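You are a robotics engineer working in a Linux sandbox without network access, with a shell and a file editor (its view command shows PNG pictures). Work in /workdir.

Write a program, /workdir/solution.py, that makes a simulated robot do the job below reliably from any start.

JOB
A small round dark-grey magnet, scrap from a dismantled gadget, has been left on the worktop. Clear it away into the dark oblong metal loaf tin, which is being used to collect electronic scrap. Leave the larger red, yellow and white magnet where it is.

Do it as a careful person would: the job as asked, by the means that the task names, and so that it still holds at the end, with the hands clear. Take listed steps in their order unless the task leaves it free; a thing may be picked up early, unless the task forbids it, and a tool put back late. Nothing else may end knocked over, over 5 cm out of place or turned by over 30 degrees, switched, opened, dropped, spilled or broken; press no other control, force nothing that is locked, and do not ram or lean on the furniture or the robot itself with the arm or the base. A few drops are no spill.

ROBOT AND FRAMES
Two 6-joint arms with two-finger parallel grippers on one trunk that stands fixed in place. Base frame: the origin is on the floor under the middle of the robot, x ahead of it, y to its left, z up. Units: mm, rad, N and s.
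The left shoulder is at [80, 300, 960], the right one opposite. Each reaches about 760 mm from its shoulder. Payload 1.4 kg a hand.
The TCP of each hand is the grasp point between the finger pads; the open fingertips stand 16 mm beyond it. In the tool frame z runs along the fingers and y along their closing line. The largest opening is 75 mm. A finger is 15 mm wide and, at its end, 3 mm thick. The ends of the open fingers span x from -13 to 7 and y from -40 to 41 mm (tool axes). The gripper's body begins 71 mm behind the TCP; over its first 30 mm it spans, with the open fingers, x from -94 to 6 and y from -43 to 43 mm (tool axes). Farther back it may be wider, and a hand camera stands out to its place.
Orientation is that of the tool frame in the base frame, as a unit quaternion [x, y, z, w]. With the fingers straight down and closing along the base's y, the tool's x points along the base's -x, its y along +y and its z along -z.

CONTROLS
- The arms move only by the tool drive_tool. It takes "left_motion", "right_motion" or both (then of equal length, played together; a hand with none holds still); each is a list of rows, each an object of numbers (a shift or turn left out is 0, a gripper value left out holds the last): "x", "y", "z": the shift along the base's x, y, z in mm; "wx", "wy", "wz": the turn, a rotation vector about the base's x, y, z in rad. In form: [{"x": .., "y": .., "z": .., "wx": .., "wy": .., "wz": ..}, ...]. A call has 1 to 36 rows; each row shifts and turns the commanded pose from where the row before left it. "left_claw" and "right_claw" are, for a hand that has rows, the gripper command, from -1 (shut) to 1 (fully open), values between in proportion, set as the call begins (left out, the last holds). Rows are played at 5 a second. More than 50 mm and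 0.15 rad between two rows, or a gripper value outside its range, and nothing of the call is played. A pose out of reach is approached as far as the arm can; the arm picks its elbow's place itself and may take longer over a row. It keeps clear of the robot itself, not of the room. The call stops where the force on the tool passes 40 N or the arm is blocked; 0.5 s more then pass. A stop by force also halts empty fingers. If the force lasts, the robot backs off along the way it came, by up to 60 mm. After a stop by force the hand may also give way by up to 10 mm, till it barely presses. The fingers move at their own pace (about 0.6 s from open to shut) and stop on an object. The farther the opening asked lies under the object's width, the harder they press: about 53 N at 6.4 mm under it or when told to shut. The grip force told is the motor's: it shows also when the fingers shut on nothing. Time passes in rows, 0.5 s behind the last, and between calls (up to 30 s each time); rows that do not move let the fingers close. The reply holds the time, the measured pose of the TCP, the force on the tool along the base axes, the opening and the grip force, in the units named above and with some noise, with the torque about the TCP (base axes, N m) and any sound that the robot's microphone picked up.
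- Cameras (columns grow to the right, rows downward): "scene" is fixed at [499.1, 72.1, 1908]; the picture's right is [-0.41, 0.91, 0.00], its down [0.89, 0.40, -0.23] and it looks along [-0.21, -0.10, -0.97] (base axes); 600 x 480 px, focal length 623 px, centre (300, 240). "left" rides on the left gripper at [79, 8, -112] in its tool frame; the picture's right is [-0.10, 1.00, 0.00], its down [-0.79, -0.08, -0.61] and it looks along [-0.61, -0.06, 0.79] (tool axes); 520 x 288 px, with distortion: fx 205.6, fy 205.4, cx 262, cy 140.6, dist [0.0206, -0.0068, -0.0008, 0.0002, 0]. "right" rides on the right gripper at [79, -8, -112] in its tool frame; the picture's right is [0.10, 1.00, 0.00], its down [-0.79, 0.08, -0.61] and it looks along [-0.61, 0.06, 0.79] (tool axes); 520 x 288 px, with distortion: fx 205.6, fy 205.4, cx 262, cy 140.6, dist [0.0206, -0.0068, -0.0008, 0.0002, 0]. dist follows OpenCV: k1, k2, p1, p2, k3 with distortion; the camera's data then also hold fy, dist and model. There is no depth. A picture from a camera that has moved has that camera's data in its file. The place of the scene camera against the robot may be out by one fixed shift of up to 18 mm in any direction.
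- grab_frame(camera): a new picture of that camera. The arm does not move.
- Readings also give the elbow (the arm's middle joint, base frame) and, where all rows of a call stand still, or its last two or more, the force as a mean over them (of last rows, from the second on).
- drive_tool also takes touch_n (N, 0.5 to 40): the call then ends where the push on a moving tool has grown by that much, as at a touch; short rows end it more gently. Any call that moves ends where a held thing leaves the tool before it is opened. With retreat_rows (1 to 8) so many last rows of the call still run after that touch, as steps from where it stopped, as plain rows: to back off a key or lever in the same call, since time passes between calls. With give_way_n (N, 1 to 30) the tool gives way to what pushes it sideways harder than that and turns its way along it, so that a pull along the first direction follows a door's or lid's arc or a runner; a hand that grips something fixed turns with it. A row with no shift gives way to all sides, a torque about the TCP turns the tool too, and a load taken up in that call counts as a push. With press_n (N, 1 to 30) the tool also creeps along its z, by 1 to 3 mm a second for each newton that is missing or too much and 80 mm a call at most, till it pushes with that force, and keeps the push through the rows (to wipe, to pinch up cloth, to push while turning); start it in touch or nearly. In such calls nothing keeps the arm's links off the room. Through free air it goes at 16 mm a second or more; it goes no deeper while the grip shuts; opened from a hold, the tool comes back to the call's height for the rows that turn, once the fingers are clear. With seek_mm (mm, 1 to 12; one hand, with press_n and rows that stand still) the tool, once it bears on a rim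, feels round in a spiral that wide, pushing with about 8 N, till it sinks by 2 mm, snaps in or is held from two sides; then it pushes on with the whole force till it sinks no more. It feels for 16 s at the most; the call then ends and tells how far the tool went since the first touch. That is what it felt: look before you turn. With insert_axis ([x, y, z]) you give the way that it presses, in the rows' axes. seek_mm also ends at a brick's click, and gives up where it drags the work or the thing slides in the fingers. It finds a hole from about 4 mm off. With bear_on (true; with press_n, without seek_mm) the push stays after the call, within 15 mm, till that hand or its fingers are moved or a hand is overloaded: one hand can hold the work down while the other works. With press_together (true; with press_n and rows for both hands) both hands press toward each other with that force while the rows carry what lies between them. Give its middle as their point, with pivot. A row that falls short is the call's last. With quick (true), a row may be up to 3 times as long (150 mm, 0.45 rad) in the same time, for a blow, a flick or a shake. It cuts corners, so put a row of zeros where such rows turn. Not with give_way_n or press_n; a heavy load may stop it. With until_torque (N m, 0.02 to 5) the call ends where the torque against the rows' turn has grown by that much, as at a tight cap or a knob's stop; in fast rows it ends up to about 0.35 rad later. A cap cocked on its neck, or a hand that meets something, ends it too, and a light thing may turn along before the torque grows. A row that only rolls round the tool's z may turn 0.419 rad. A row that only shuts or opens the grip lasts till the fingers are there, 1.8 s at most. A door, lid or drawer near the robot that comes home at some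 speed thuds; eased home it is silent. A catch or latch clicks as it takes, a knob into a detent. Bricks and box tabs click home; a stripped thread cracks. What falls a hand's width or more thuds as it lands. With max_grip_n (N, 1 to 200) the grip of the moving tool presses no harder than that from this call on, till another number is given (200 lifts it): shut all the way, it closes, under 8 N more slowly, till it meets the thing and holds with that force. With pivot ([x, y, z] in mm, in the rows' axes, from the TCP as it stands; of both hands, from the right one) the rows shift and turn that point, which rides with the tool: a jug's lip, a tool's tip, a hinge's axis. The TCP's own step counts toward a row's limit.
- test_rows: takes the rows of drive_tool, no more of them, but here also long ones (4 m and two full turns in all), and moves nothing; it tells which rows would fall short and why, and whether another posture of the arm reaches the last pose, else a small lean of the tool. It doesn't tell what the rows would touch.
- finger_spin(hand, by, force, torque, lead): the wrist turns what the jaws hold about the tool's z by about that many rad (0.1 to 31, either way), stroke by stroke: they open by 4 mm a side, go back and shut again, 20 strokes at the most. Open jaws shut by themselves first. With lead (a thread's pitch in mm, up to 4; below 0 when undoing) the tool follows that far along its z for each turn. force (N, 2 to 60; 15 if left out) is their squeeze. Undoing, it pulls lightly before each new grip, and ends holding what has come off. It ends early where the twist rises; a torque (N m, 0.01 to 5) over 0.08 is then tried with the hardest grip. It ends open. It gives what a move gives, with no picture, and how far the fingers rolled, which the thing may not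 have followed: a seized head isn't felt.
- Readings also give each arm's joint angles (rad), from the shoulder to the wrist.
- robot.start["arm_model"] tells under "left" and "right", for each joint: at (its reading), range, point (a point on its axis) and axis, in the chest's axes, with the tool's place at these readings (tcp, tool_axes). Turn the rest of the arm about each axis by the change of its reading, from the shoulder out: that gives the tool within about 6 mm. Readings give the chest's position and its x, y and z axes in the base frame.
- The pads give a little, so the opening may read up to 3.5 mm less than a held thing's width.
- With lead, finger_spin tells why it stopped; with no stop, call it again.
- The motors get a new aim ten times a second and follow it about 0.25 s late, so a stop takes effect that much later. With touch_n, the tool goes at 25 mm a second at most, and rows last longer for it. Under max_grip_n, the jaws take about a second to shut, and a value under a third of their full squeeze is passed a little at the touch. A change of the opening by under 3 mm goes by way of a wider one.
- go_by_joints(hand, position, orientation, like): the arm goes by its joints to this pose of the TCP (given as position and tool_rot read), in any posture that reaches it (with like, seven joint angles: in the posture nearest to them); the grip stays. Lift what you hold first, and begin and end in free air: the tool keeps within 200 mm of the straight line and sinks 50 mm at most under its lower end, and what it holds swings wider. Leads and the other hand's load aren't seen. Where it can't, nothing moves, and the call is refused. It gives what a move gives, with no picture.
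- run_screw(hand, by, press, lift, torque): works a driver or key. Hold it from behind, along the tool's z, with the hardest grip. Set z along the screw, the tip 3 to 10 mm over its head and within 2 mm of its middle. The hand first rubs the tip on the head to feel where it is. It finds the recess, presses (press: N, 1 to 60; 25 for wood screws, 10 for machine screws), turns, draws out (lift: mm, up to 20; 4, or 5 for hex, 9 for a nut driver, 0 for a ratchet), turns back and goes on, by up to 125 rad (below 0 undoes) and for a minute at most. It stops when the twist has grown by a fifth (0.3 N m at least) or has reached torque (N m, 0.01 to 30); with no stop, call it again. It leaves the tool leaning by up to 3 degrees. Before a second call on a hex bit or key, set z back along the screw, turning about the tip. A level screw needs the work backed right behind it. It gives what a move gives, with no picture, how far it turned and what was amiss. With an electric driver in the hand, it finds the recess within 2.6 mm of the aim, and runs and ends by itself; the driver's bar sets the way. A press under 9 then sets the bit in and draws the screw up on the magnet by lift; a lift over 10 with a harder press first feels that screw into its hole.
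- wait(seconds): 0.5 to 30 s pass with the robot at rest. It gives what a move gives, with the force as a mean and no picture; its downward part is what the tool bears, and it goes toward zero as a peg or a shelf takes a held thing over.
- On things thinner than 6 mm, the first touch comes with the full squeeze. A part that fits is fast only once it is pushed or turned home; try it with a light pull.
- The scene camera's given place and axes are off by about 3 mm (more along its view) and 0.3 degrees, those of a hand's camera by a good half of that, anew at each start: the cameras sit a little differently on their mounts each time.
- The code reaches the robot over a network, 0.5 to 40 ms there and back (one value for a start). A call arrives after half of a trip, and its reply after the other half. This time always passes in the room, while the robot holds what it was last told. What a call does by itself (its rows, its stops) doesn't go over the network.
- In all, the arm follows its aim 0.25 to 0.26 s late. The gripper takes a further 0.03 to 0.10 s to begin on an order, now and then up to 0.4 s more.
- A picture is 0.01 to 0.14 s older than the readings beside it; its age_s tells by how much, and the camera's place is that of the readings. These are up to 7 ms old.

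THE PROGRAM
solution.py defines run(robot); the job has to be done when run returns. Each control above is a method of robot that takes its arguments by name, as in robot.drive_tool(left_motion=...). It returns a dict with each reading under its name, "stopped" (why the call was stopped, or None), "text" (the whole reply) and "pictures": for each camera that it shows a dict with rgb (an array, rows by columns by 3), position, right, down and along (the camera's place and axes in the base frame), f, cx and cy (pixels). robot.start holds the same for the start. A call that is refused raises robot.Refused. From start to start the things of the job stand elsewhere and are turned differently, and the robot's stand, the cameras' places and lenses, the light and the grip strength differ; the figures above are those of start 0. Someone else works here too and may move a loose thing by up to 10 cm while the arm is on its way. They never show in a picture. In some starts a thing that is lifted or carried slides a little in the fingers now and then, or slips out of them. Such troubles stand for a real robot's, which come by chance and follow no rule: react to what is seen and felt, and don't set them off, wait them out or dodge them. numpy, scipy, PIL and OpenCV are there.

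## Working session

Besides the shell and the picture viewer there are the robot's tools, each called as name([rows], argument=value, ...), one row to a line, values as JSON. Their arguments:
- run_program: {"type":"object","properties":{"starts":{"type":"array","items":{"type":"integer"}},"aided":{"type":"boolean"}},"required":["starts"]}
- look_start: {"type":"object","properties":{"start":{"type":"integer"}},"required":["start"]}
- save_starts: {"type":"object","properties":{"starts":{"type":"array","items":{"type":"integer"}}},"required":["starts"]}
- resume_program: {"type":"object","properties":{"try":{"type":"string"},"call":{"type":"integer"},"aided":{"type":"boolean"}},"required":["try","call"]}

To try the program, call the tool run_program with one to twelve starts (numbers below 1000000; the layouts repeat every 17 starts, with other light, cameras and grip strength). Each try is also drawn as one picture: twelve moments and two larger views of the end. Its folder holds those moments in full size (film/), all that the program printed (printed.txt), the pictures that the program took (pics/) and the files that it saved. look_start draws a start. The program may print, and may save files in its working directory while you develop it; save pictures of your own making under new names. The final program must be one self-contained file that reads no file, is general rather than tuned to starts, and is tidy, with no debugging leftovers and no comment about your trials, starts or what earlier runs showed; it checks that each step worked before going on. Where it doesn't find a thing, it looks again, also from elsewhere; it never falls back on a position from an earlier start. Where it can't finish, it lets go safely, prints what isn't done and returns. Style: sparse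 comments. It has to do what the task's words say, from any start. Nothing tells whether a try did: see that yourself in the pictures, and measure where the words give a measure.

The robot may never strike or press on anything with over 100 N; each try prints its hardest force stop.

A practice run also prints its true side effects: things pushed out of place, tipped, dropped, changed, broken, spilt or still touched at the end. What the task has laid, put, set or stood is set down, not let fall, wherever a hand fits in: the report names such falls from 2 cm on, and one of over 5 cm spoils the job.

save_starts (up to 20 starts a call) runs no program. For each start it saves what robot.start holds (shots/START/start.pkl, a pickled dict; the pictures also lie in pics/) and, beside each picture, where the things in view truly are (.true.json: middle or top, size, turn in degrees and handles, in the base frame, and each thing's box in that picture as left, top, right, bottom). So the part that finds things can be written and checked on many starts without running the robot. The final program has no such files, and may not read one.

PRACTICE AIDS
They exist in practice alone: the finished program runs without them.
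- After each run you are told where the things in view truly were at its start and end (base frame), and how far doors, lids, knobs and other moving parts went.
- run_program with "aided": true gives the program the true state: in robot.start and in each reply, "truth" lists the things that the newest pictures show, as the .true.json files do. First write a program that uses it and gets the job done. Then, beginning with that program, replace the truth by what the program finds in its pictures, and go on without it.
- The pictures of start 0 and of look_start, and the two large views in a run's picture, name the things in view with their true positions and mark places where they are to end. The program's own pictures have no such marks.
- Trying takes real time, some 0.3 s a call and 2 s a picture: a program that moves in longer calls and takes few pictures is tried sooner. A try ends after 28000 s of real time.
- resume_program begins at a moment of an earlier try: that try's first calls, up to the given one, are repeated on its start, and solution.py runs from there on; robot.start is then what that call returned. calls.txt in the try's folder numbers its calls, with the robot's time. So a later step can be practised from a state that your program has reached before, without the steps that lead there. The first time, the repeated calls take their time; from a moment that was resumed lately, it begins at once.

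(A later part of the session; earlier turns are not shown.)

View /workdir/m0.png

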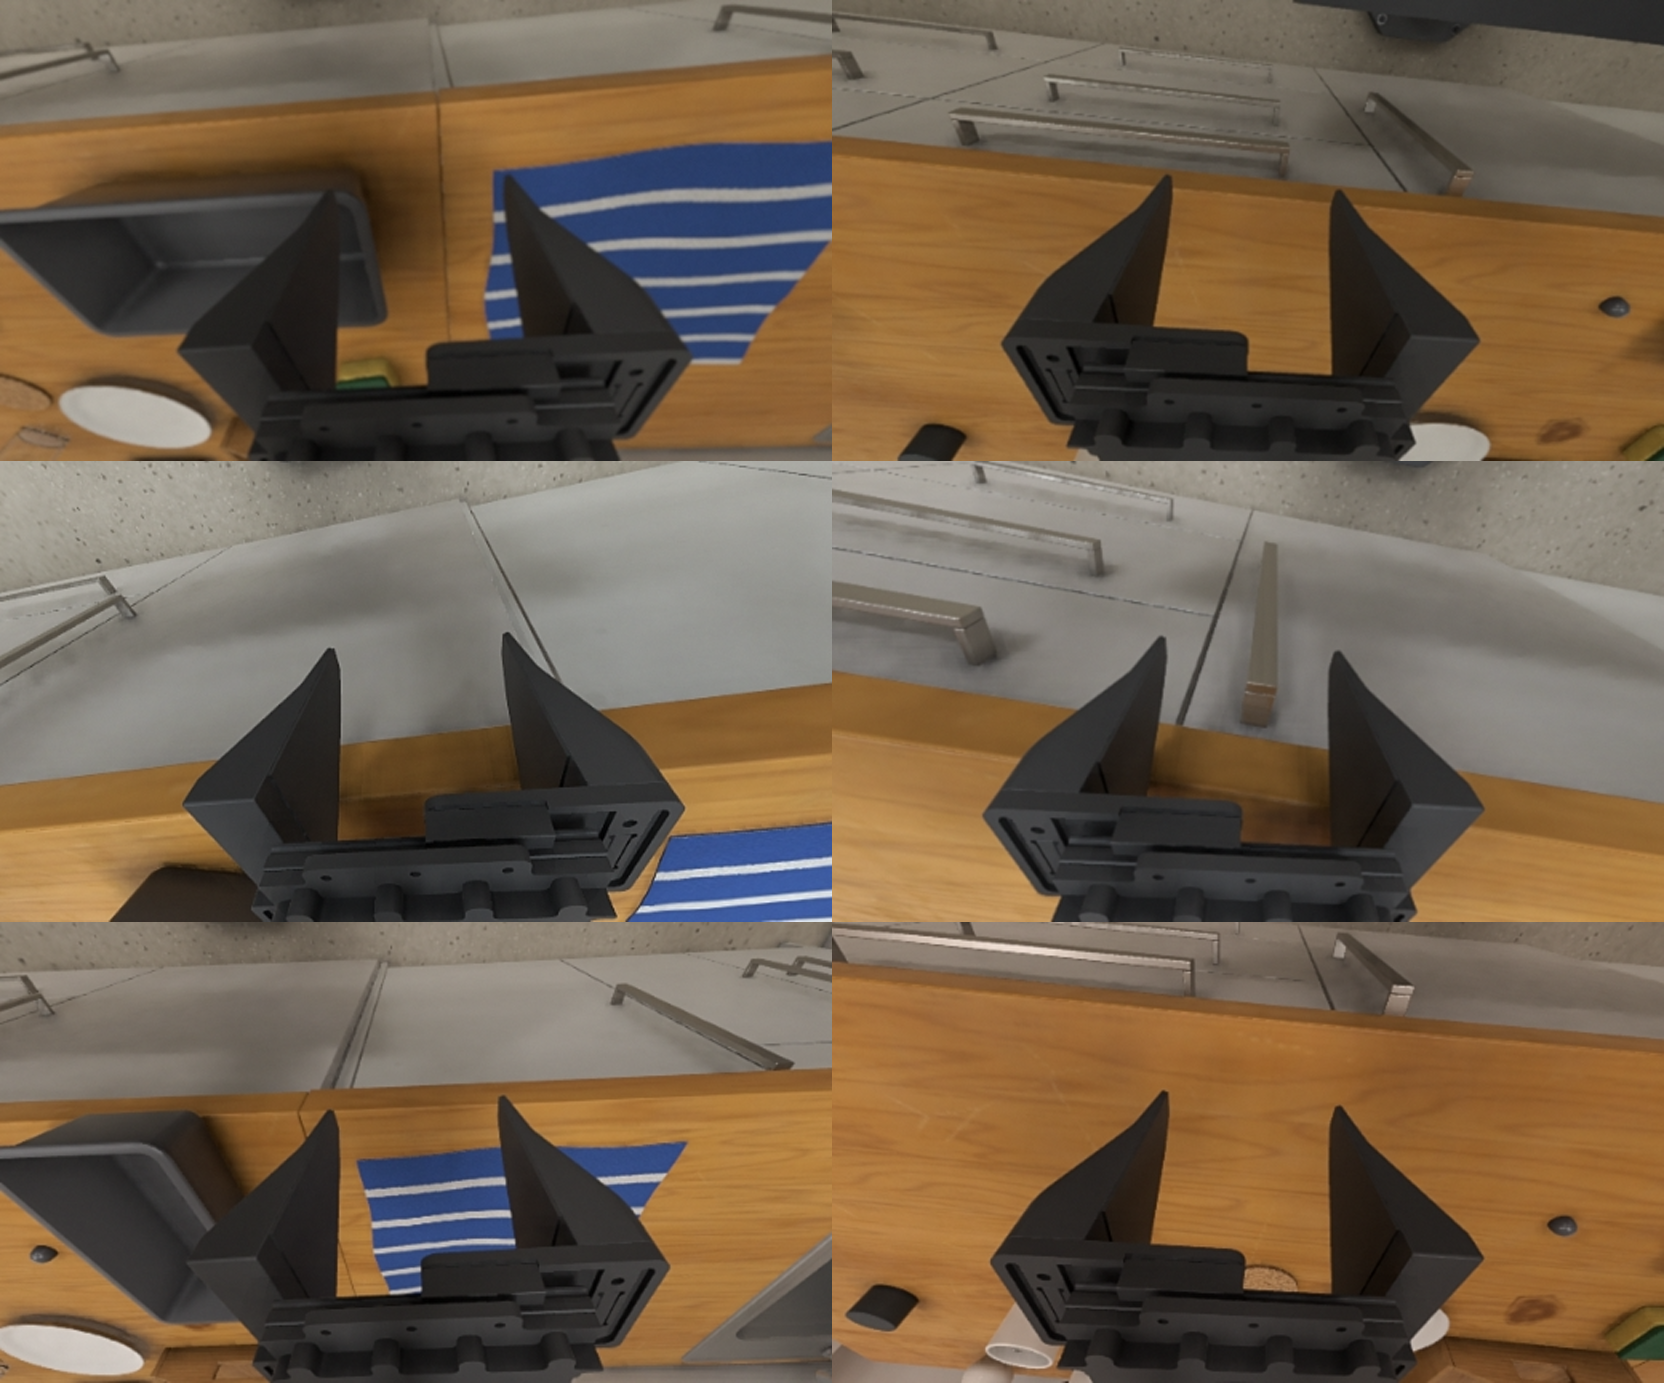

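```bash
cd /workdir; cat > reach.py <<'E'
import numpy as np,json
from scipy.spatial.transform import Rotation as Rot
def tool(yaw,pitch,roll=0):
    return Rot.from_euler('z',yaw).as_matrix()@Rot.from_euler('x',roll).as_matrix()@Rot.from_euler('y',-pitch).as_matrix()@np.diag([-1.,1,-1])
def ik(p,R,sy):
    w=p-166.3*R[:,2]-44*R[:,0]-[60,sy,960]
    az=np.arctan2(w[1],w[0]);Rz=Rot.from_euler('z',-az).as_matrix()
    L=Rz@R;z=L[:,2]
    al=np.arctan2(z[0],-z[2]);be=np.arcsin(z[1])
    r=np.hypot(w[0],w[1])-20-74*np.sin(al);h=w[2]+74*np.cos(al)
    d=np.hypot(r,h)
    x0=np.array([-np.cos(al),0,-np.sin(al)]);y0=np.cross(z,x0)
    roll=np.arctan2(L[:,0]@y0,L[:,0]@x0)
    return d,np.degrees([al,be,roll])
if __name__=='__main__':
  print(tool(0,0.5))
  for pitch in (-40,-30,-20,-10,0,10,20,25,30,35,40,45,50,60):
    out=[]
    for yaw in (0,20,40,60,80,100,110,120,130):
        best=0
        for r in range(300,760,2):
            d,a=ik(np.array([60+r,0,926.]),tool(np.radians(yaw),np.radians(pitch)),0)
            if d<510 and abs(a[2])<115 and abs(a[1])<85: best=r
        out.append(best)
    print(pitch,out,'cam h',round(112*np.cos(np.radians(pitch))-79*np.sin(np.radians(pitch))))
  for s in range(17):
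    t=json.load(open(f'shots/{s}/pics/000_scene.true.json'))['things']
    m=np.array(t[0]['centre']);tin=[o for o in t if o['name']=='loaf tin'][0];c=np.array(tin['centre']);a=np.radians(tin['yaw']);u=np.array([np.cos(a),np.sin(a)])
    row=[]
    for sy in(-300,300):
        S=np.array([60,sy]);v=c[:2]-S
        row+=['|',round(np.linalg.norm(m[:2]-S)),round(np.linalg.norm(v)),round(min(np.linalg.norm(v+k*u) for k in(-70,0,70))),'ang',round(np.degrees(np.arccos(abs(u@v)/np.linalg.norm(v))))]
    d=m[:2]-c[:2];print(s,*row,'mag in tin frame',round(d@u),round(u[0]*d[1]-u[1]*d[0]))
E
python3 reach.py
```

```text
[[-0.87758256  0.          0.47942554]
 [ 0.          1.          0.        ]
 [-0.47942554  0.         -0.87758256]]
-40 [326, 332, 354, 388, 440, 508, 546, 584, 380] cam h 137
-30 [348, 354, 372, 404, 450, 506, 536, 566, 362] cam h 136
-20 [374, 380, 396, 422, 460, 502, 526, 548, 318] cam h 132
-10 [406, 410, 422, 442, 468, 498, 512, 528, 0] cam h 124
0 [442, 444, 450, 462, 476, 492, 498, 456, 0] cam h 112
10 [482, 482, 482, 482, 484, 484, 484, 0, 0] cam h 97
20 [526, 524, 516, 504, 490, 474, 468, 0, 0] cam h 78
25 [548, 544, 532, 514, 492, 470, 0, 0, 0] cam h 68
30 [572, 566, 550, 526, 494, 464, 0, 0, 0] cam h 57
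35 [594, 588, 568, 536, 498, 460, 0, 0, 0] cam h 46
40 [618, 610, 586, 548, 500, 454, 0, 0, 0] cam h 35
45 [640, 630, 604, 558, 500, 0, 0, 0, 0] cam h 23
50 [660, 652, 622, 570, 502, 0, 0, 0, 0] cam h 11
60 [700, 688, 654, 592, 500, 0, 0, 0, 0] cam h -12
0 | 401 550 496 ang 37 | 494 365 341 ang 64 mag in tin frame -211 1
1 | 542 614 549 ang 21 | 692 441 441 ang 88 mag in tin frame -244 -214
2 | 575 621 567 ang 38 | 735 511 503 ang 79 mag in tin frame -253 -145
3 | 531 602 541 ang 27 | 586 459 459 ang 86 mag in tin frame 157 97
4 | 625 710 666 ang 49 | 700 501 487 ang 75 mag in tin frame 300 67
5 | 559 620 560 ang 30 | 684 418 365 ang 38 mag in tin frame 21 -331
6 | 433 527 459 ang 13 | 626 562 525 ang 54 mag in tin frame -82 -120
7 | 439 630 605 ang 67 | 579 595 558 ang 55 mag in tin frame -131 155
8 | 366 603 543 ang 30 | 611 588 529 ang 31 mag in tin frame -169 -209
9 | 495 597 537 ang 29 | 623 498 497 ang 85 mag in tin frame 193 80
10 | 528 636 602 ang 58 | 502 346 277 ang 10 mag in tin frame 78 -216
11 | 596 611 569 ang 51 | 600 447 380 ang 16 mag in tin frame 108 -142
12 | 570 574 566 ang 80 | 735 488 420 ang 12 mag in tin frame -257 122
13 | 591 639 587 ang 40 | 582 526 461 ang 21 mag in tin frame -14 101
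14 | 612 612 557 ang 36 | 683 429 417 ang 76 mag in tin frame -221 -185
15 | 593 659 596 ang 25 | 688 471 471 ang 86 mag in tin frame 229 189
16 | 619 547 539 ang 80 | 667 469 408 ang 28 mag in tin frame 185 74
```

```bash
cd /workdir; cat > solution.py <<'E'
import numpy as np, pickle
from scipy.spatial.transform import Rotation as Rot
np.set_printoptions(precision=1,suppress=True)
def tool(yaw,pitch,roll=0):
    yaw,pitch,roll=np.radians([yaw,pitch,roll])
    return Rot.from_euler('z',yaw).as_matrix()@Rot.from_euler('x',roll).as_matrix()@Rot.from_euler('y',-pitch).as_matrix()@np.diag([-1.,1,-1])
LOG=[]
def run(robot):
    st={'r':robot.start}
    h='right'
    cmd=[np.array(robot.start[h+'_position']),Rot.from_quat(robot.start[h+'_tool_rot']).as_matrix()]
    def rep(tag,r):
        st['r']=r;LOG.append((tag,r))
        R=Rot.from_quat(r[h+'_tool_rot']).as_matrix()
        print(tag,r['clock'],r['stopped'],'cmd',cmd[0],'err',np.array(r[h+'_position'])-cmd[0],np.degrees(Rot.from_matrix(R@cmd[1].T).as_rotvec()),'F',r[h+'_force'],r[h+'_gripper_width'],list(r.get('pictures',{})))
    def move(p,R,tag='',**kw):
        p=np.array(p,float);d=p-cmd[0];w=Rot.from_matrix(R@cmd[1].T).as_rotvec()
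        n=int(max(1,np.ceil(np.linalg.norm(d)/35),np.ceil(np.linalg.norm(w)/0.12)))
        rows=[dict(zip(('x','y','z','wx','wy','wz'),map(float,np.r_[d,w]/n))) for _ in range(n)]+[{'x':0.}]
        r=robot.drive_tool(**{h+'_motion':rows},**kw)
        cmd[0]=p;cmd[1]=R;rep(tag,r);return r
    def pic(c,tag):
        r=robot.grab_frame(camera=c);LOG.append((tag,r));return r
    r=move(cmd[0]+[0,0,180],cmd[1],'up');print(r['text'])
    r=pic('scene','s');print(r['text'])
    mag=np.array(robot.start['truth']['things'][0]['centre'] if isinstance(robot.start['truth'],dict) else robot.start['truth'][0]['centre'],float)
    az=np.degrees(np.arctan2(mag[1]+300,mag[0]-60))
    for hh,b in((140,40),(70,20),(35,5)):
        R=tool(az,30)
        move(mag+[0,0,hh]-b*np.array([np.cos(np.radians(az)),np.sin(np.radians(az)),0]),R,'over');pic(h,'over%d'%hh);pic('scene','over%d'%hh)
    move(mag+[-80,0,200],R,'back')
    cam=robot.start['pictures']['scene'];c=cam['position']+cam['along']*520
    for i,(y,p,ro) in enumerate(((35,90,0),(35,90,90),(35,90,-90),(35,90,45))):
        R=tool(y,90)@Rot.from_euler('z',np.radians(ro)).as_matrix()
        move(c+R[:,2]*130,R,'show');pic('scene','show%d'%i)
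    R=tool(35,90)
    move(c+R[:,2]*130,R,'show',right_claw=-0.4);pic('scene','showc');pic(h,'showc')
    move(c+R[:,2]*130,R,'show',right_claw=-1);pic('scene','showd');pic(h,'showd')
    pickle.dump(LOG,open('log.pkl','wb'))
E
```

```text
(no output)
```

run_program(starts=[1], aided=true)

```text
start 1: the program ran to its end; ended at 27 s after 26 calls; force stops 0; side effects: none; picture: runs/002_start1/film.png
truly, at the start (base frame, mm): fridge magnet middle [582.0, -154.0, 916.0], turned 1.0 degrees; loaf tin middle [475.0, 152.0, 945.0], turned 68.0 degrees; fridge magnet middle [550.0, -230.0, 916.0], turned -180.0 degrees; dish cloth middle [549.0, 509.0, 911.0]; sponge middle [710.0, 210.0, 926.0]; coaster middle [710.0, -320.0, 913.0], turned -180.0 degrees; left top drawer middle [572.0, -585.0, 761.0], slid to 0.0 (shut 0.0, open 420.0)
truly, at the end (base frame, mm): fridge magnet middle [582.0, -154.0, 916.0], turned 1.0 degrees; loaf tin middle [475.0, 152.0, 945.0], turned 68.0 degrees; dish cloth middle [549.0, 509.0, 911.0]; sponge middle [710.0, 210.0, 926.0]
truly, parts that move: left top drawer slides from 0 (shut) to 420 (open) mm: 0 at the start, 0 to 0 on the way, 0 at the end
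up 1.8 None cmd [ 299.9 -244.4 1064.3] err [ -1.2  -0.3 -30. ] [ 0.   0.  -0.1] F [-3.2, 0.3, -1.9] 75.0 []
clock: 1.8
left_position: [299.9, 244.7, 885.7]
left_tool_rot: [0.0, 1.0, -0.004, 0.002]
left_force: [0.1, 0.6, -0.3]
left_torque: [-0.01, 0.0, 0.01]
left_gripper_width: 74.9
left_grip_force: 0.1
left_joint angles: [0.19, 0.131, 0.0, 2.068, 0.937, 1.566, 0.19]
left_elbow: [113.5, 291.1, 1224.7]
right_position: [298.7, -244.7, 1034.3]
right_tool_rot: [0.002, 1.0, 0.003, 0.003]
right_force: [-3.2, 0.3, -1.9]
right_torque: [0.0, 0.01, -0.04]
right_gripper_width: 75.0
right_grip_force: 0.0
right_joint angles: [0.19, 0.073, 0.0, 1.531, 1.529, 1.567, 0.194]
right_elbow: [98.5, -290.8, 1223.4]
right hand out of reach, approached as far as the arm can: row 6 (row 6: joint 4 at its end (1 is at the shoulder); short by 28.0 mm and 0.0 rad)
right joints allow a turn about the tool's z of: [1.92, -2.269]
chest position: [-0.1, -0.1, 960.1]
chest axes: [[1.0, 0.0, 0.0], [0.0, 1.0, 0.0], [0.0, 0.0, 1.0]]
taken
over 4.1 None cmd [ 543.5 -164.8 1056. ] err [ -2.9  -3.3 -25.7] [-0.1 -0.2 -0.5] F [-5.2, -1.9, -2.3] 75.0 []
over 5.5 None cmd [ 562.7 -159.4  986. ] err [  0.1  -2.2 -18. ] [ 0.1 -1.  -0.5] F [0.6, -1.1, 2.0] 75.0 []
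over 6.7 None cmd [ 577.2 -155.3  951. ] err [  0.1  -2.7 -17.5] [ 0.1 -0.8 -0.4] F [-0.5, -0.5, 3.0] 74.9 []
back 8.8 None cmd [ 502. -154. 1116.] err [  0.3  -1.4 -27.5] [ 0.3 -0.4  0.3] F [-2.0, -1.4, -2.2] 75.0 []
show 11.7 None cmd [ 456.8   94.8 1364.9] err [  1.6   0.6 -38.3] [-0.8  1.1  0.2] F [1.3, -0.3, 0.6] 75.0 []
show 15.3 None cmd [ 456.8   94.8 1364.9] err [  2.4   2.8 -34. ] [-0.9  0.4 -0.4] F [3.7, 2.6, 4.3] 75.0 []
show 19.1 None cmd [ 456.8   94.8 1364.9] err [  0.6  -0.8 -31.4] [66.  45.9  0.1] F [3.3, 0.9, 2.3] 75.0 []
show 23.6 None cmd [ 456.8   94.8 1364.9] err [  3.1   0.  -36.1] [58.7 42.  -0.6] F [2.1, 3.4, 2.1] 75.0 []
show 25.8 None cmd [ 456.8   94.8 1364.9] err [ -2.7  -3.5 -25.3] [60.2 41.4  0.3] F [-4.0, -4.3, -4.6] 22.7 []
show 27.0 None cmd [ 456.8   94.8 1364.9] err [ -2.7  -3.5 -24.8] [60.2 41.4  0.3] F [-0.8, -0.2, 0.3] 0.2 []
```

```bash
cd /workdir; ls -R runs/002_start1 | head -70; cat runs/002_start1/calls.txt | cut -c1-200; python3 - <<'E'
import pickle,cv2,numpy as np
L=pickle.load(open('/workdir/runs/002_start1/log.pkl','rb'))
sc=[];hd=[]
for t,r in L:
    if r.get('pictures'):
        for k,p in r['pictures'].items():
            (sc if k=='scene' else hd).append(p['rgb'][...,::-1])
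        print(t,list(r.keys()), r.get('truth') if t=='over35' else '')
    else: print(t,r['text'].split('\n')[17:])
print(len(sc),len(hd))
cv2.imwrite('/workdir/m0.png',np.vstack([np.hstack(sc[1:4]),np.hstack(sc[4:7]),np.hstack(sc[7:10])]))
cv2.imwrite('/workdir/m1.png',cv2.resize(np.vstack([np.hstack(hd[0:2]),np.hstack(hd[2:4]),np.hstack([hd[4],hd[4]])]),None,fx=1.7,fy=1.7,interpolation=cv2.INTER_CUBIC))
E
```

```text
runs/002_start1:
calls.txt
film
film.png
log.pkl
pics
printed.txt
solution.py

runs/002_start1/film:
00_0s.png
01_2s.png
02_4s.png
03_6s.png
04_7s.png
05_12s.png
06_15s.png
07_19s.png
08_24s.png
09_26s.png
10_27s.png
11_27s.png

runs/002_start1/pics:
000_left.json
000_left.png
000_right.json
000_right.png
000_scene.json
000_scene.png
002_scene.json
002_scene.png
004_right.json
004_right.png
005_scene.json
005_scene.png
007_right.json
007_right.png
008_scene.json
008_scene.png
010_right.json
010_right.png
011_scene.json
011_scene.png
014_scene.json
014_scene.png
016_scene.json
016_scene.png
018_scene.json
018_scene.png
020_scene.json
020_scene.png
022_scene.json
022_scene.png
023_right.json
023_right.png
025_scene.json
025_scene.png
026_right.json
026_right.png
1 1.8 s drive_tool
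2 1.8 s grab_frame
3 4.1 s drive_tool
4 4.2 s grab_frame
5 4.2 s grab_frame
6 5.5 s drive_tool
7 5.5 s grab_frame
8 5.6 s grab_frame
9 6.7 s drive_tool
10 6.7 s grab_frame
11 6.8 s grab_frame
12 8.8 s drive_tool
13 11.7 s drive_tool
14 11.8 s grab_frame
15 15.3 s drive_tool
16 15.3 s grab_frame
17 19.1 s drive_tool
18 19.1 s grab_frame
19 23.6 s drive_tool
20 23.6 s grab_frame
21 25.8 s drive_tool
22 25.8 s grab_frame
23 25.8 s grab_frame
24 27.0 s drive_tool
25 27.0 s grab_frame
26 27.0 s grab_frame
up ['right hand out of reach, approached as far as the arm can: row 6 (row 6: joint 4 at its end (1 is at the shoulder); short by 28.0 mm and 0.0 rad)', "right joints allow a turn about the tool's z of: [1.92, -2.269]", 'chest position: [-0.1, -0.1, 960.1]', 'chest axes: [[1.0, 0.0, 0.0], [0.0, 1.0, 0.0], [0.0, 0.0, 1.0]]']
s ['stopped', 'text', 'taken', 'truth', 'pictures'] 
over ["right joints allow a turn about the tool's z of: [2.094, -2.094]", 'chest position: [-0.1, -0.1, 960.1]', 'chest axes: [[1.0, 0.0, 0.0], [0.0, 1.0, 0.0], [0.0, 0.0, 1.0]]']
over140 ['stopped', 'text', 'taken', 'truth', 'pictures'] 
over140 ['stopped', 'text', 'taken', 'truth', 'pictures'] 
over ["right joints allow a turn about the tool's z of: [2.094, -2.094]", 'chest position: [-0.1, -0.1, 960.1]', 'chest axes: [[1.0, 0.0, 0.0], [0.0, 1.0, 0.0], [0.0, 0.0, 1.0]]']
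over70 ['stopped', 'text', 'taken', 'truth', 'pictures'] 
over70 ['stopped', 'text', 'taken', 'truth', 'pictures'] 
over ["right joints allow a turn about the tool's z of: [2.094, -2.094]", 'chest position: [-0.2, -0.1, 960.1]', 'chest axes: [[1.0, 0.0, 0.0001], [0.0, 1.0, 0.0], [-0.0001, 0.0, 1.0]]']
over35 ['stopped', 'text', 'taken', 'truth', 'pictures'] [{'name': 'fridge magnet', 'centre': [582.0, -154.0, 916.0], 'size': [22.0, 22.0, 12.0], 'yaw': 1.0, 'tilt': 0, 'foot_top_z': [910.0, 922.0]}, {'name': 'loaf tin', 'centre': [475.0, 152.0, 945.0], 'size': [250.0, 130.0, 70.0], 'yaw': 68.0, 'tilt': 0, 'foot_top_z': [910.0, 980.0]}, {'name': 'fridge magnet', 'centre': [550.0, -230.0, 916.0], 'size': [42.0, 42.0, 12.0], 'yaw': -180.0, 'tilt': 0, 'foot_top_z': [910.0, 922.0]}, {'name': 'side plate', 'centre': [770.0, -150.0, 920.0], 'size': [200.0, 197.0, 20.0], 'yaw': -180.0, 'tilt': 0, 'foot_top_z': [910.0, 930.0]}, {'name': 'coaster', 'centre': [710.0, -320.0, 913.0], 'size': [100.0, 100.0, 6.0], 'yaw': -180.0, 'tilt': 0, 'foot_top_z': [910.0, 916.0]}, {'name': 'tumbler', 'centre': [850.0, -380.0, 956.0], 'size': [80.0, 78.0, 92.0], 'yaw': 180.0, 'tilt': 0, 'foot_top_z': [910.0, 1002.0]}, {'name': 'dish cloth', 'centre': [549.0, 509.0, 911.0], 'corners': [[405.0, 355.0, 911.0], [707.0, 369.0, 911.0], [699.0, 672.0, 911.0], [397.0, 659.0, 911.0]], 'top_z': 912.0}, {'name': 'sponge', 'centre': [710.0, 210.0, 926.0], 'corners': [[671.0, 173.0, 913.0], [759.0, 188.0, 913.0], [749.0, 247.0, 913.0], [661.0, 232.0, 927.0]], 'top_z': 942.0}]
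over35 ['stopped', 'text', 'taken', 'truth', 'pictures'] [{'name': 'fridge magnet', 'centre': [582.0, -154.0, 916.0], 'size': [22.0, 22.0, 12.0], 'yaw': 1.0, 'tilt': 0, 'foot_top_z': [910.0, 922.0]}, {'name': 'loaf tin', 'centre': [475.0, 152.0, 945.0], 'size': [250.0, 130.0, 70.0], 'yaw': 68.0, 'tilt': 0, 'foot_top_z': [910.0, 980.0]}, {'name': 'fridge magnet', 'centre': [550.0, -230.0, 916.0], 'size': [42.0, 42.0, 12.0], 'yaw': -180.0, 'tilt': 0, 'foot_top_z': [910.0, 922.0]}, {'name': 'side plate', 'centre': [770.0, -150.0, 920.0], 'size': [200.0, 197.0, 20.0], 'yaw': -180.0, 'tilt': 0, 'foot_top_z': [910.0, 930.0]}, {'name': 'coaster', 'centre': [710.0, -320.0, 913.0], 'size': [100.0, 100.0, 6.0], 'yaw': -180.0, 'tilt': 0, 'foot_top_z': [910.0, 916.0]}, {'name': 'tumbler', 'centre': [850.0, -380.0, 956.0], 'size': [80.0, 78.0, 92.0], 'yaw': 180.0, 'tilt': 0, 'foot_top_z': [910.0, 1002.0]}, {'name': 'dish cloth', 'centre': [549.0, 509.0, 911.0], 'corners': [[405.0, 355.0, 911.0], [707.0, 369.0, 911.0], [699.0, 672.0, 911.0], [397.0, 659.0, 911.0]], 'top_z': 912.0}, {'name': 'sponge', 'centre': [710.0, 210.0, 926.0], 'corners': [[671.0, 173.0, 913.0], [759.0, 188.0, 913.0], [749.0, 247.0, 913.0], [661.0, 232.0, 927.0]], 'top_z': 942.0}]
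back ["right joints allow a turn about the tool's z of: [2.094, -2.094]", 'chest position: [-0.1, -0.1, 960.1]', 'chest axes: [[1.0, 0.0, 0.0], [0.0, 1.0, 0.0], [0.0, 0.0, 1.0]]']
show ["right joints allow a turn about the tool's z of: [0.349, 0.0]", 'chest position: [-0.1, -0.1, 960.1]', 'chest axes: [[1.0, 0.0, 0.0], [0.0, 1.0, 0.0], [0.0, 0.0, 1.0]]']
show0 ['stopped', 'text', 'taken', 'truth', 'pictures'] 
show ["right joints allow a turn about the tool's z of: [0.349, -1.396]", 'chest position: [-0.1, -0.1, 960.1]', 'chest axes: [[1.0, 0.0, 0.0], [0.0, 1.0, 0.0], [0.0, 0.0, 1.0]]']
show1 ['stopped', 'text', 'taken', 'truth', 'pictures'] 
show ['right hand out of reach, approached as far as the arm can: row 16 (row 16: the arm is stretched; short by 2.0 mm and 0.122 rad)', "right joints allow a turn about the tool's z of: [2.094, -1.745]", 'chest position: [-0.1, -0.1, 960.1]', 'chest axes: [[1.0, 0.0, 0.0], [0.0, 1.0, 0.0], [0.0, 0.0, 1.0]]']
show2 ['stopped', 'text', 'taken', 'truth', 'pictures'] 
show ['right hand out of reach, approached as far as the arm can: row 20 (row 20: joint 6 at its end (1 is at the shoulder); short by 0.0 mm and 0.122 rad)', "right joints allow a turn about the tool's z of: [0.0, -2.793]", 'chest position: [-0.1, -0.1, 960.1]', 'chest axes: [[1.0, 0.0, 0.0], [0.0, 1.0, 0.0], [0.0, 0.0, 1.0]]']
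show3 ['stopped', 'text', 'taken', 'truth', 'pictures'] 
show ["right joints allow a turn about the tool's z of: [0.698, -1.92]", 'chest position: [-0.1, -0.1, 960.1]', 'chest axes: [[1.0, 0.0, 0.0], [0.0, 1.0, 0.0], [0.0, 0.0, 1.0]]']
showc ['stopped', 'text', 'taken', 'truth', 'pictures'] 
showc ['stopped', 'text', 'taken', 'truth', 'pictures'] 
show ['right_joint angles: [0.749, 0.305, 0.0, 0.925, 0.328, 1.71, 1.274]', 'right_elbow: [134.2, -231.9, 1212.6]', "right joints allow a turn about the tool's z of: [0.698, -1.92]", 'chest position: [-0.1, -0.1, 960.1]', 'chest axes: [[1.0, 0.0, 0.0], [0.0, 1.0, 0.0], [0.0, 0.0, 1.0]]']
showd ['stopped', 'text', 'taken', 'truth', 'pictures'] 
showd ['stopped', 'text', 'taken', 'truth', 'pictures'] 
10 5
```

View /workdir/m0.png

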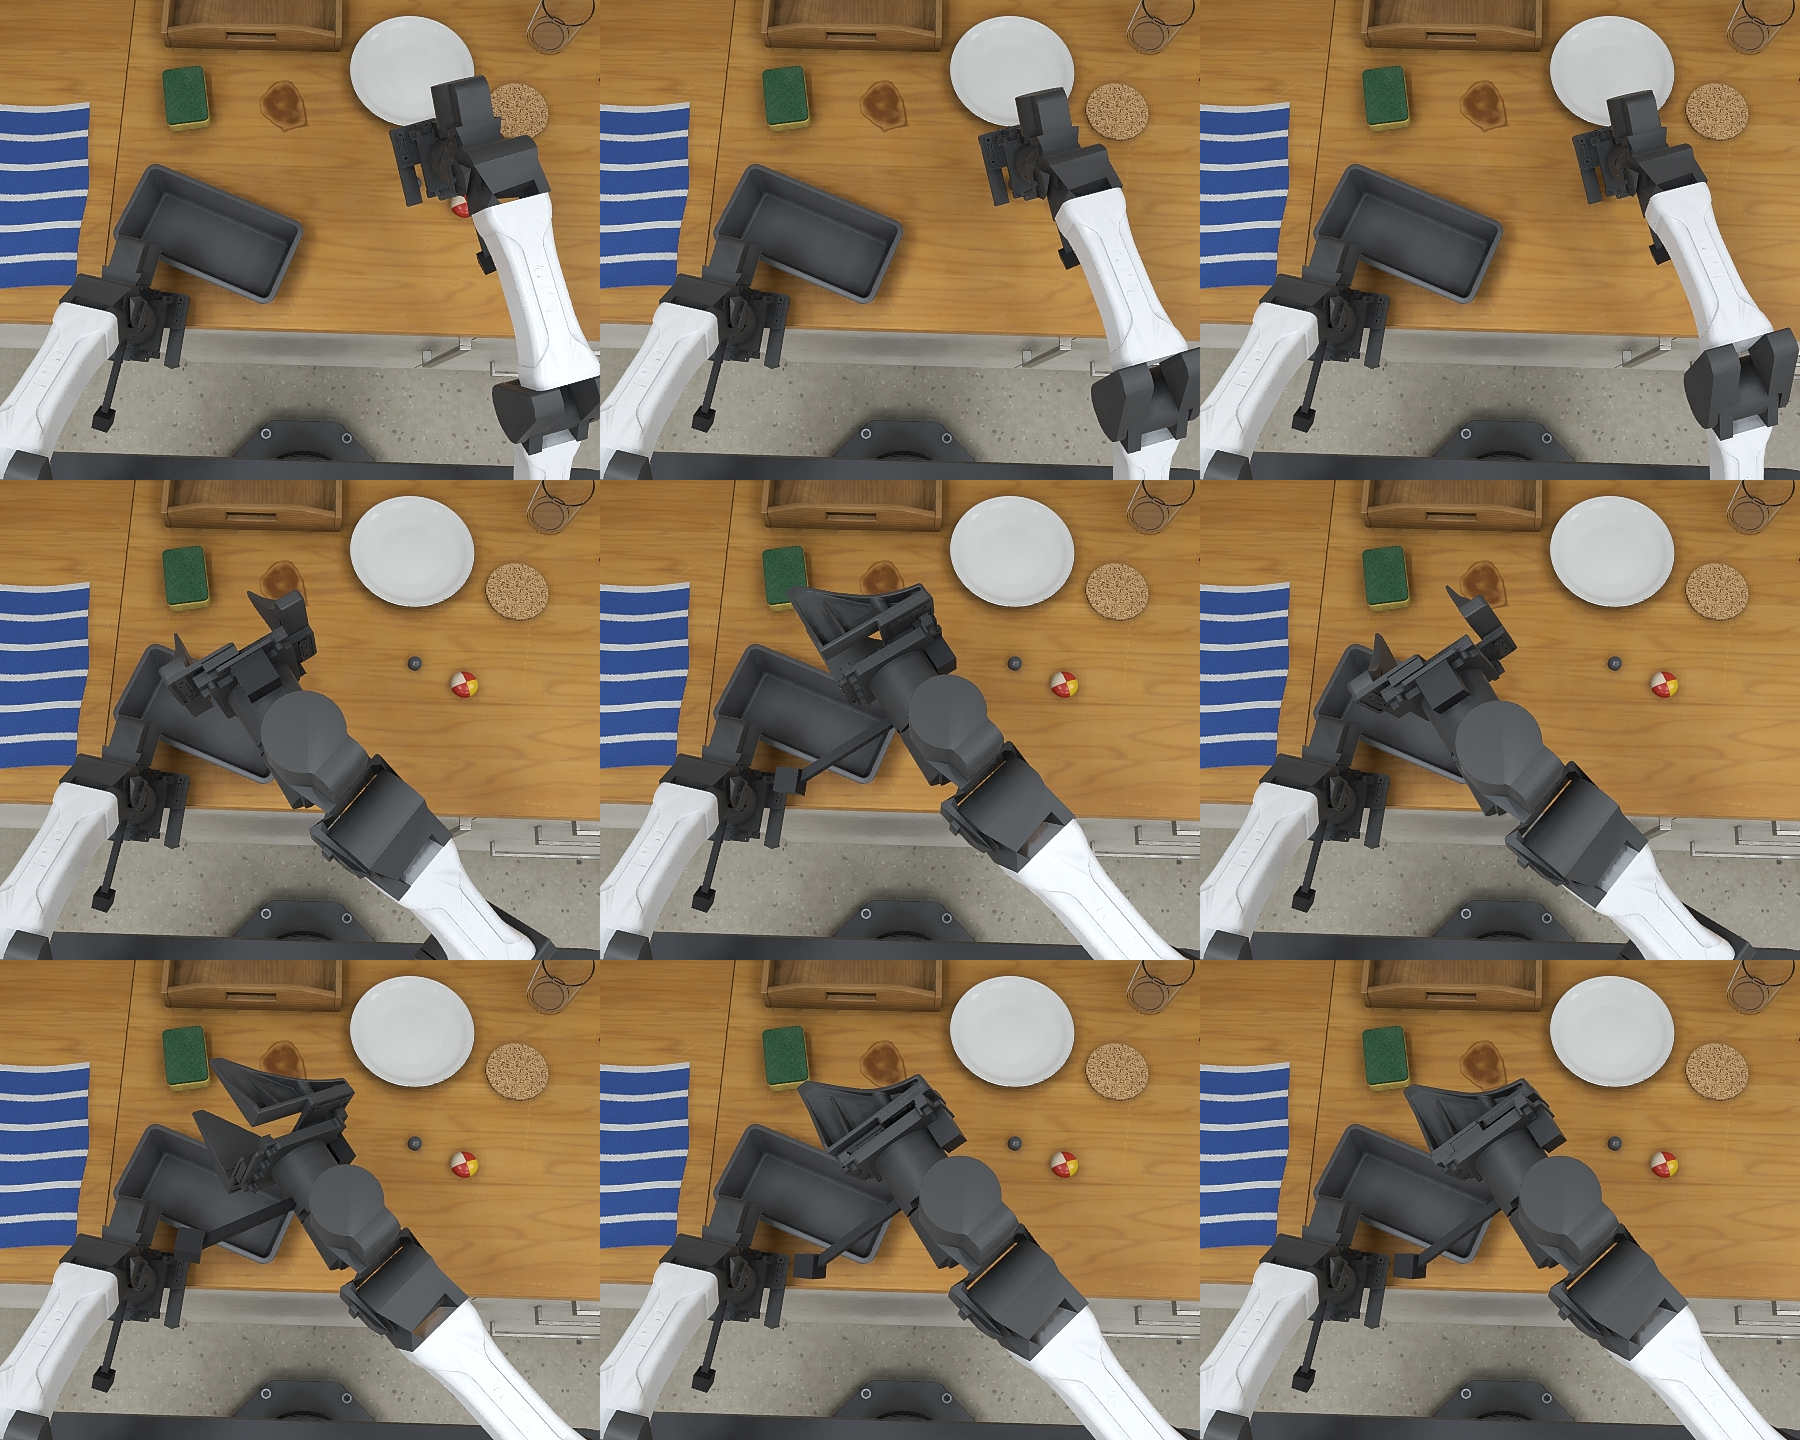

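View /workdir/m1.png

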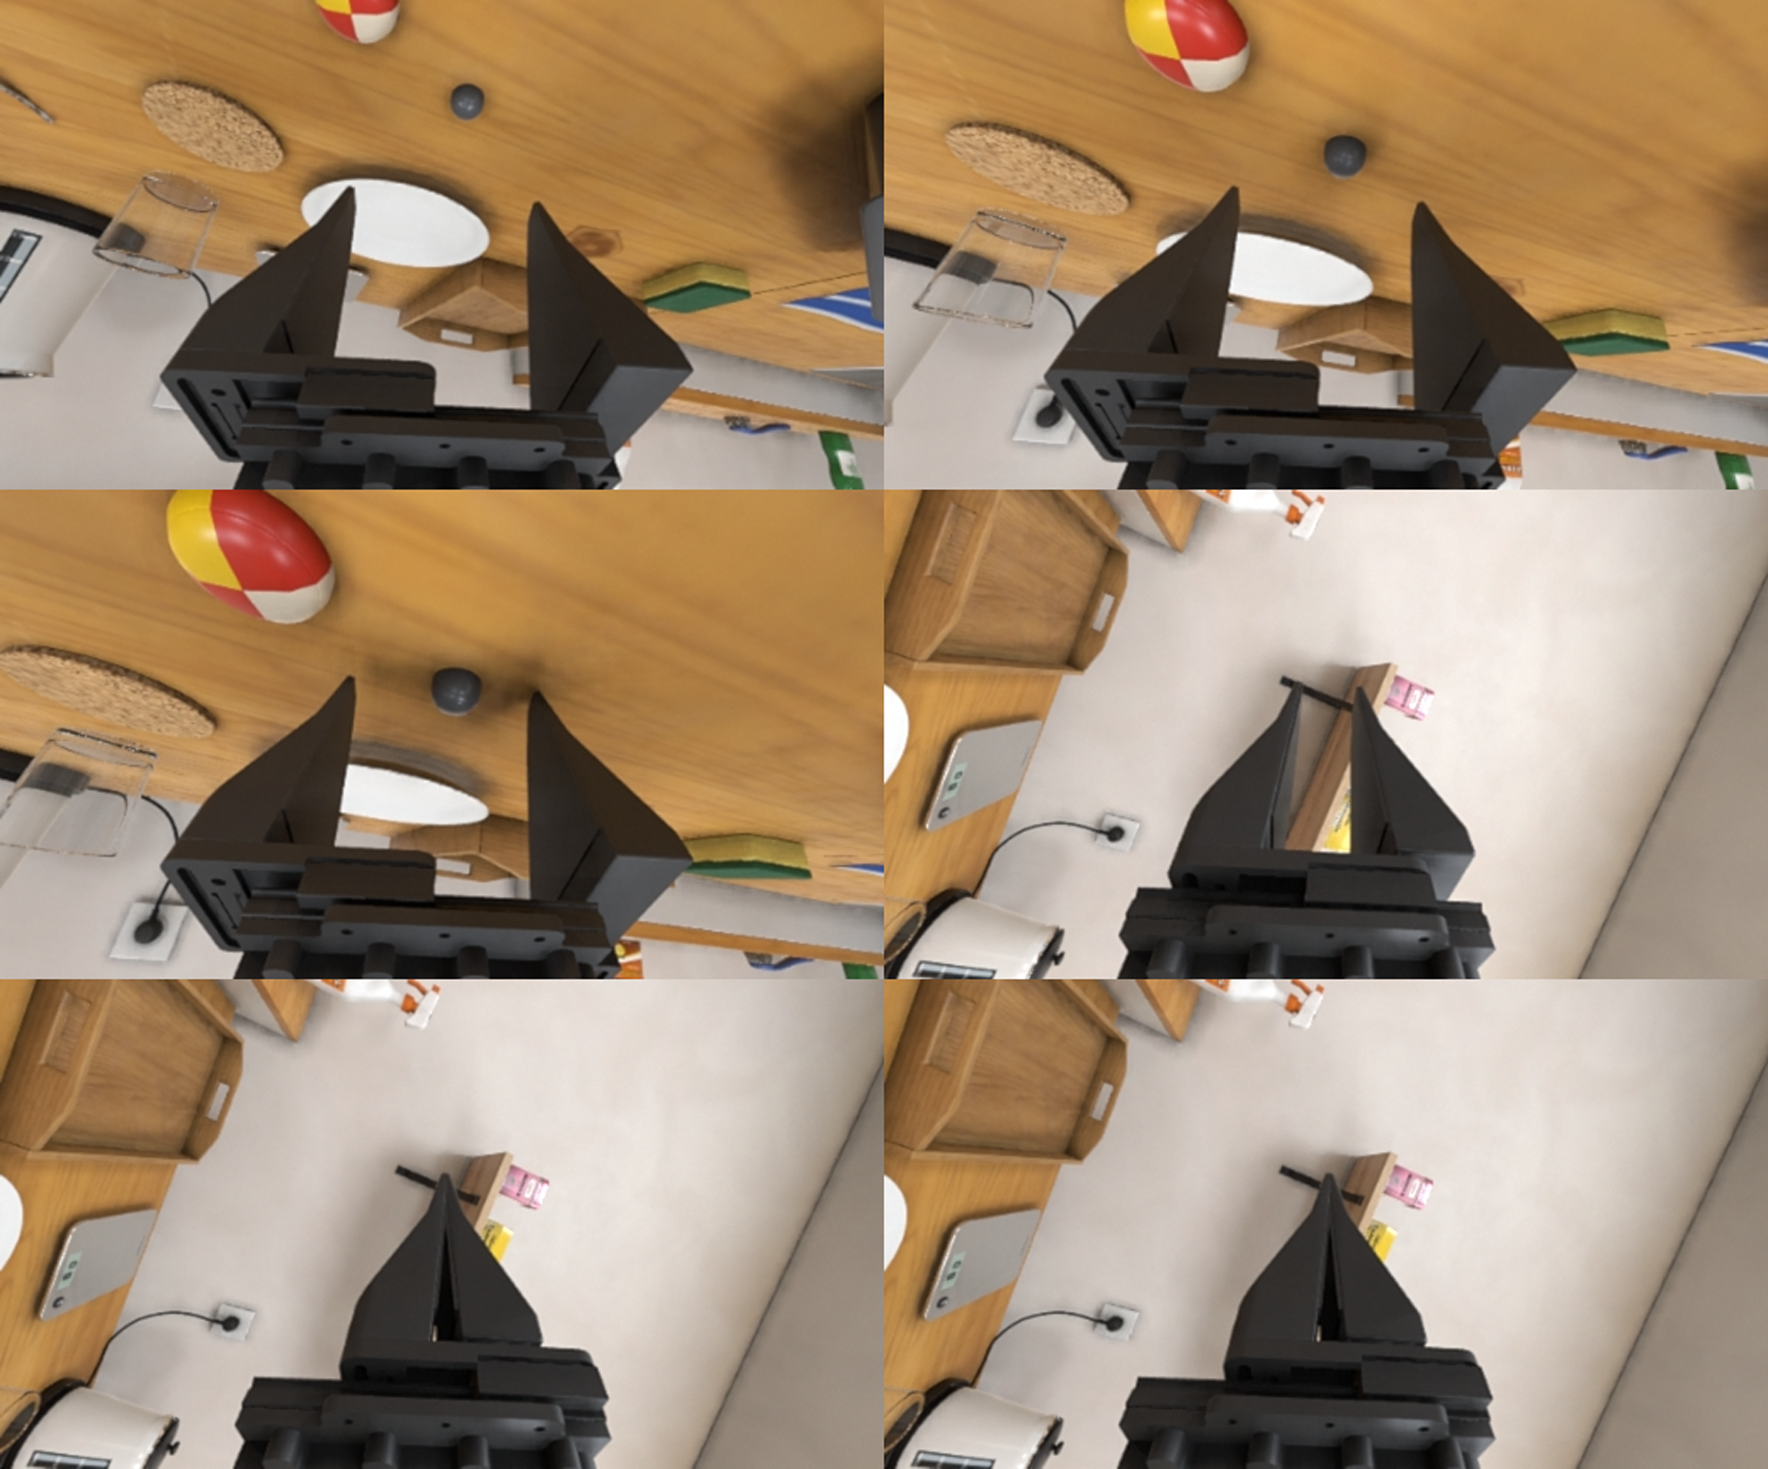

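```bash
cd /workdir; cat > geo.py <<'E'
import numpy as np,cv2
from scipy.spatial.transform import Rotation as Rot
def proj(c,P,pos=None,M=None):
    pos=c['position'] if pos is None else pos
    M=np.array([c['right'],c['down'],c['along']]) if M is None else M
    q=(np.asarray(P,float)-pos)@M.T
    x=q[...,0]/q[...,2];y=q[...,1]/q[...,2]
    if 'dist' in c:
        k1,k2,p1,p2,k3=c['dist'];r=x*x+y*y;s=1+k1*r+k2*r*r+k3*r**3
        x,y=x*s+2*p1*x*y+p2*(r+2*x*x),y*s+p1*(r+2*y*y)+2*p2*x*y
    return np.stack([c['f']*x+c['cx'],c.get('fy',c['f'])*y+c['cy']],-1)
E
python3 - <<'E'
import pickle,cv2,numpy as np
from geo import *
L=pickle.load(open('/workdir/runs/002_start1/log.pkl','rb'))
outs=[]
for t,r in L:
    if 'right_position' in r: last=r
    if t in('show0','show1','showc','showd') and 'scene' in r['pictures']:
        c=r['pictures']['scene'];p=np.array(last['right_position']);R=Rot.from_quat(last['right_tool_rot']).as_matrix()
        a,b=np.meshgrid(np.arange(-130,130,1/3),np.arange(-220,50,1/3))
        if t=='show0': Q=np.stack([a*0,a,b],-1)
        else: Q=np.stack([a,a*0,b],-1)
        uv=proj(c,Q@R.T+p).astype(np.float32)
        im=cv2.remap(c['rgb'][...,::-1],uv[...,0],uv[...,1],cv2.INTER_CUBIC)
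        im=(255*(im/255.)**0.6).astype(np.uint8)
        for k in range(-120,130,20): cv2.line(im,((k+130)*3,0),((k+130)*3,900),(0,255,0) if k else (0,0,255),1);cv2.putText(im,str(k),((k+130)*3,12),0,0.4,(255,255,255))
        for k in range(-200,50,20): cv2.line(im,(0,(k+220)*3),(900,(k+220)*3),(0,255,0) if k else (0,0,255),1);cv2.putText(im,str(k),(0,(k+220)*3),0,0.4,(255,255,255))
        outs.append(im)
        print(t,R.T@(c['position']-p))
cv2.imwrite('m0.png',np.vstack([np.hstack(outs[:2]),np.hstack(outs[2:])]))
E
```

```text
show0 [-532.51928916   79.33959216 -262.50601096]
show1 [  70.74959521  531.28552882 -260.09729265]
showc [ -78.15265404  528.2120179  -238.89109822]
showd [ -77.96360208  528.04400613 -238.22381146]
```

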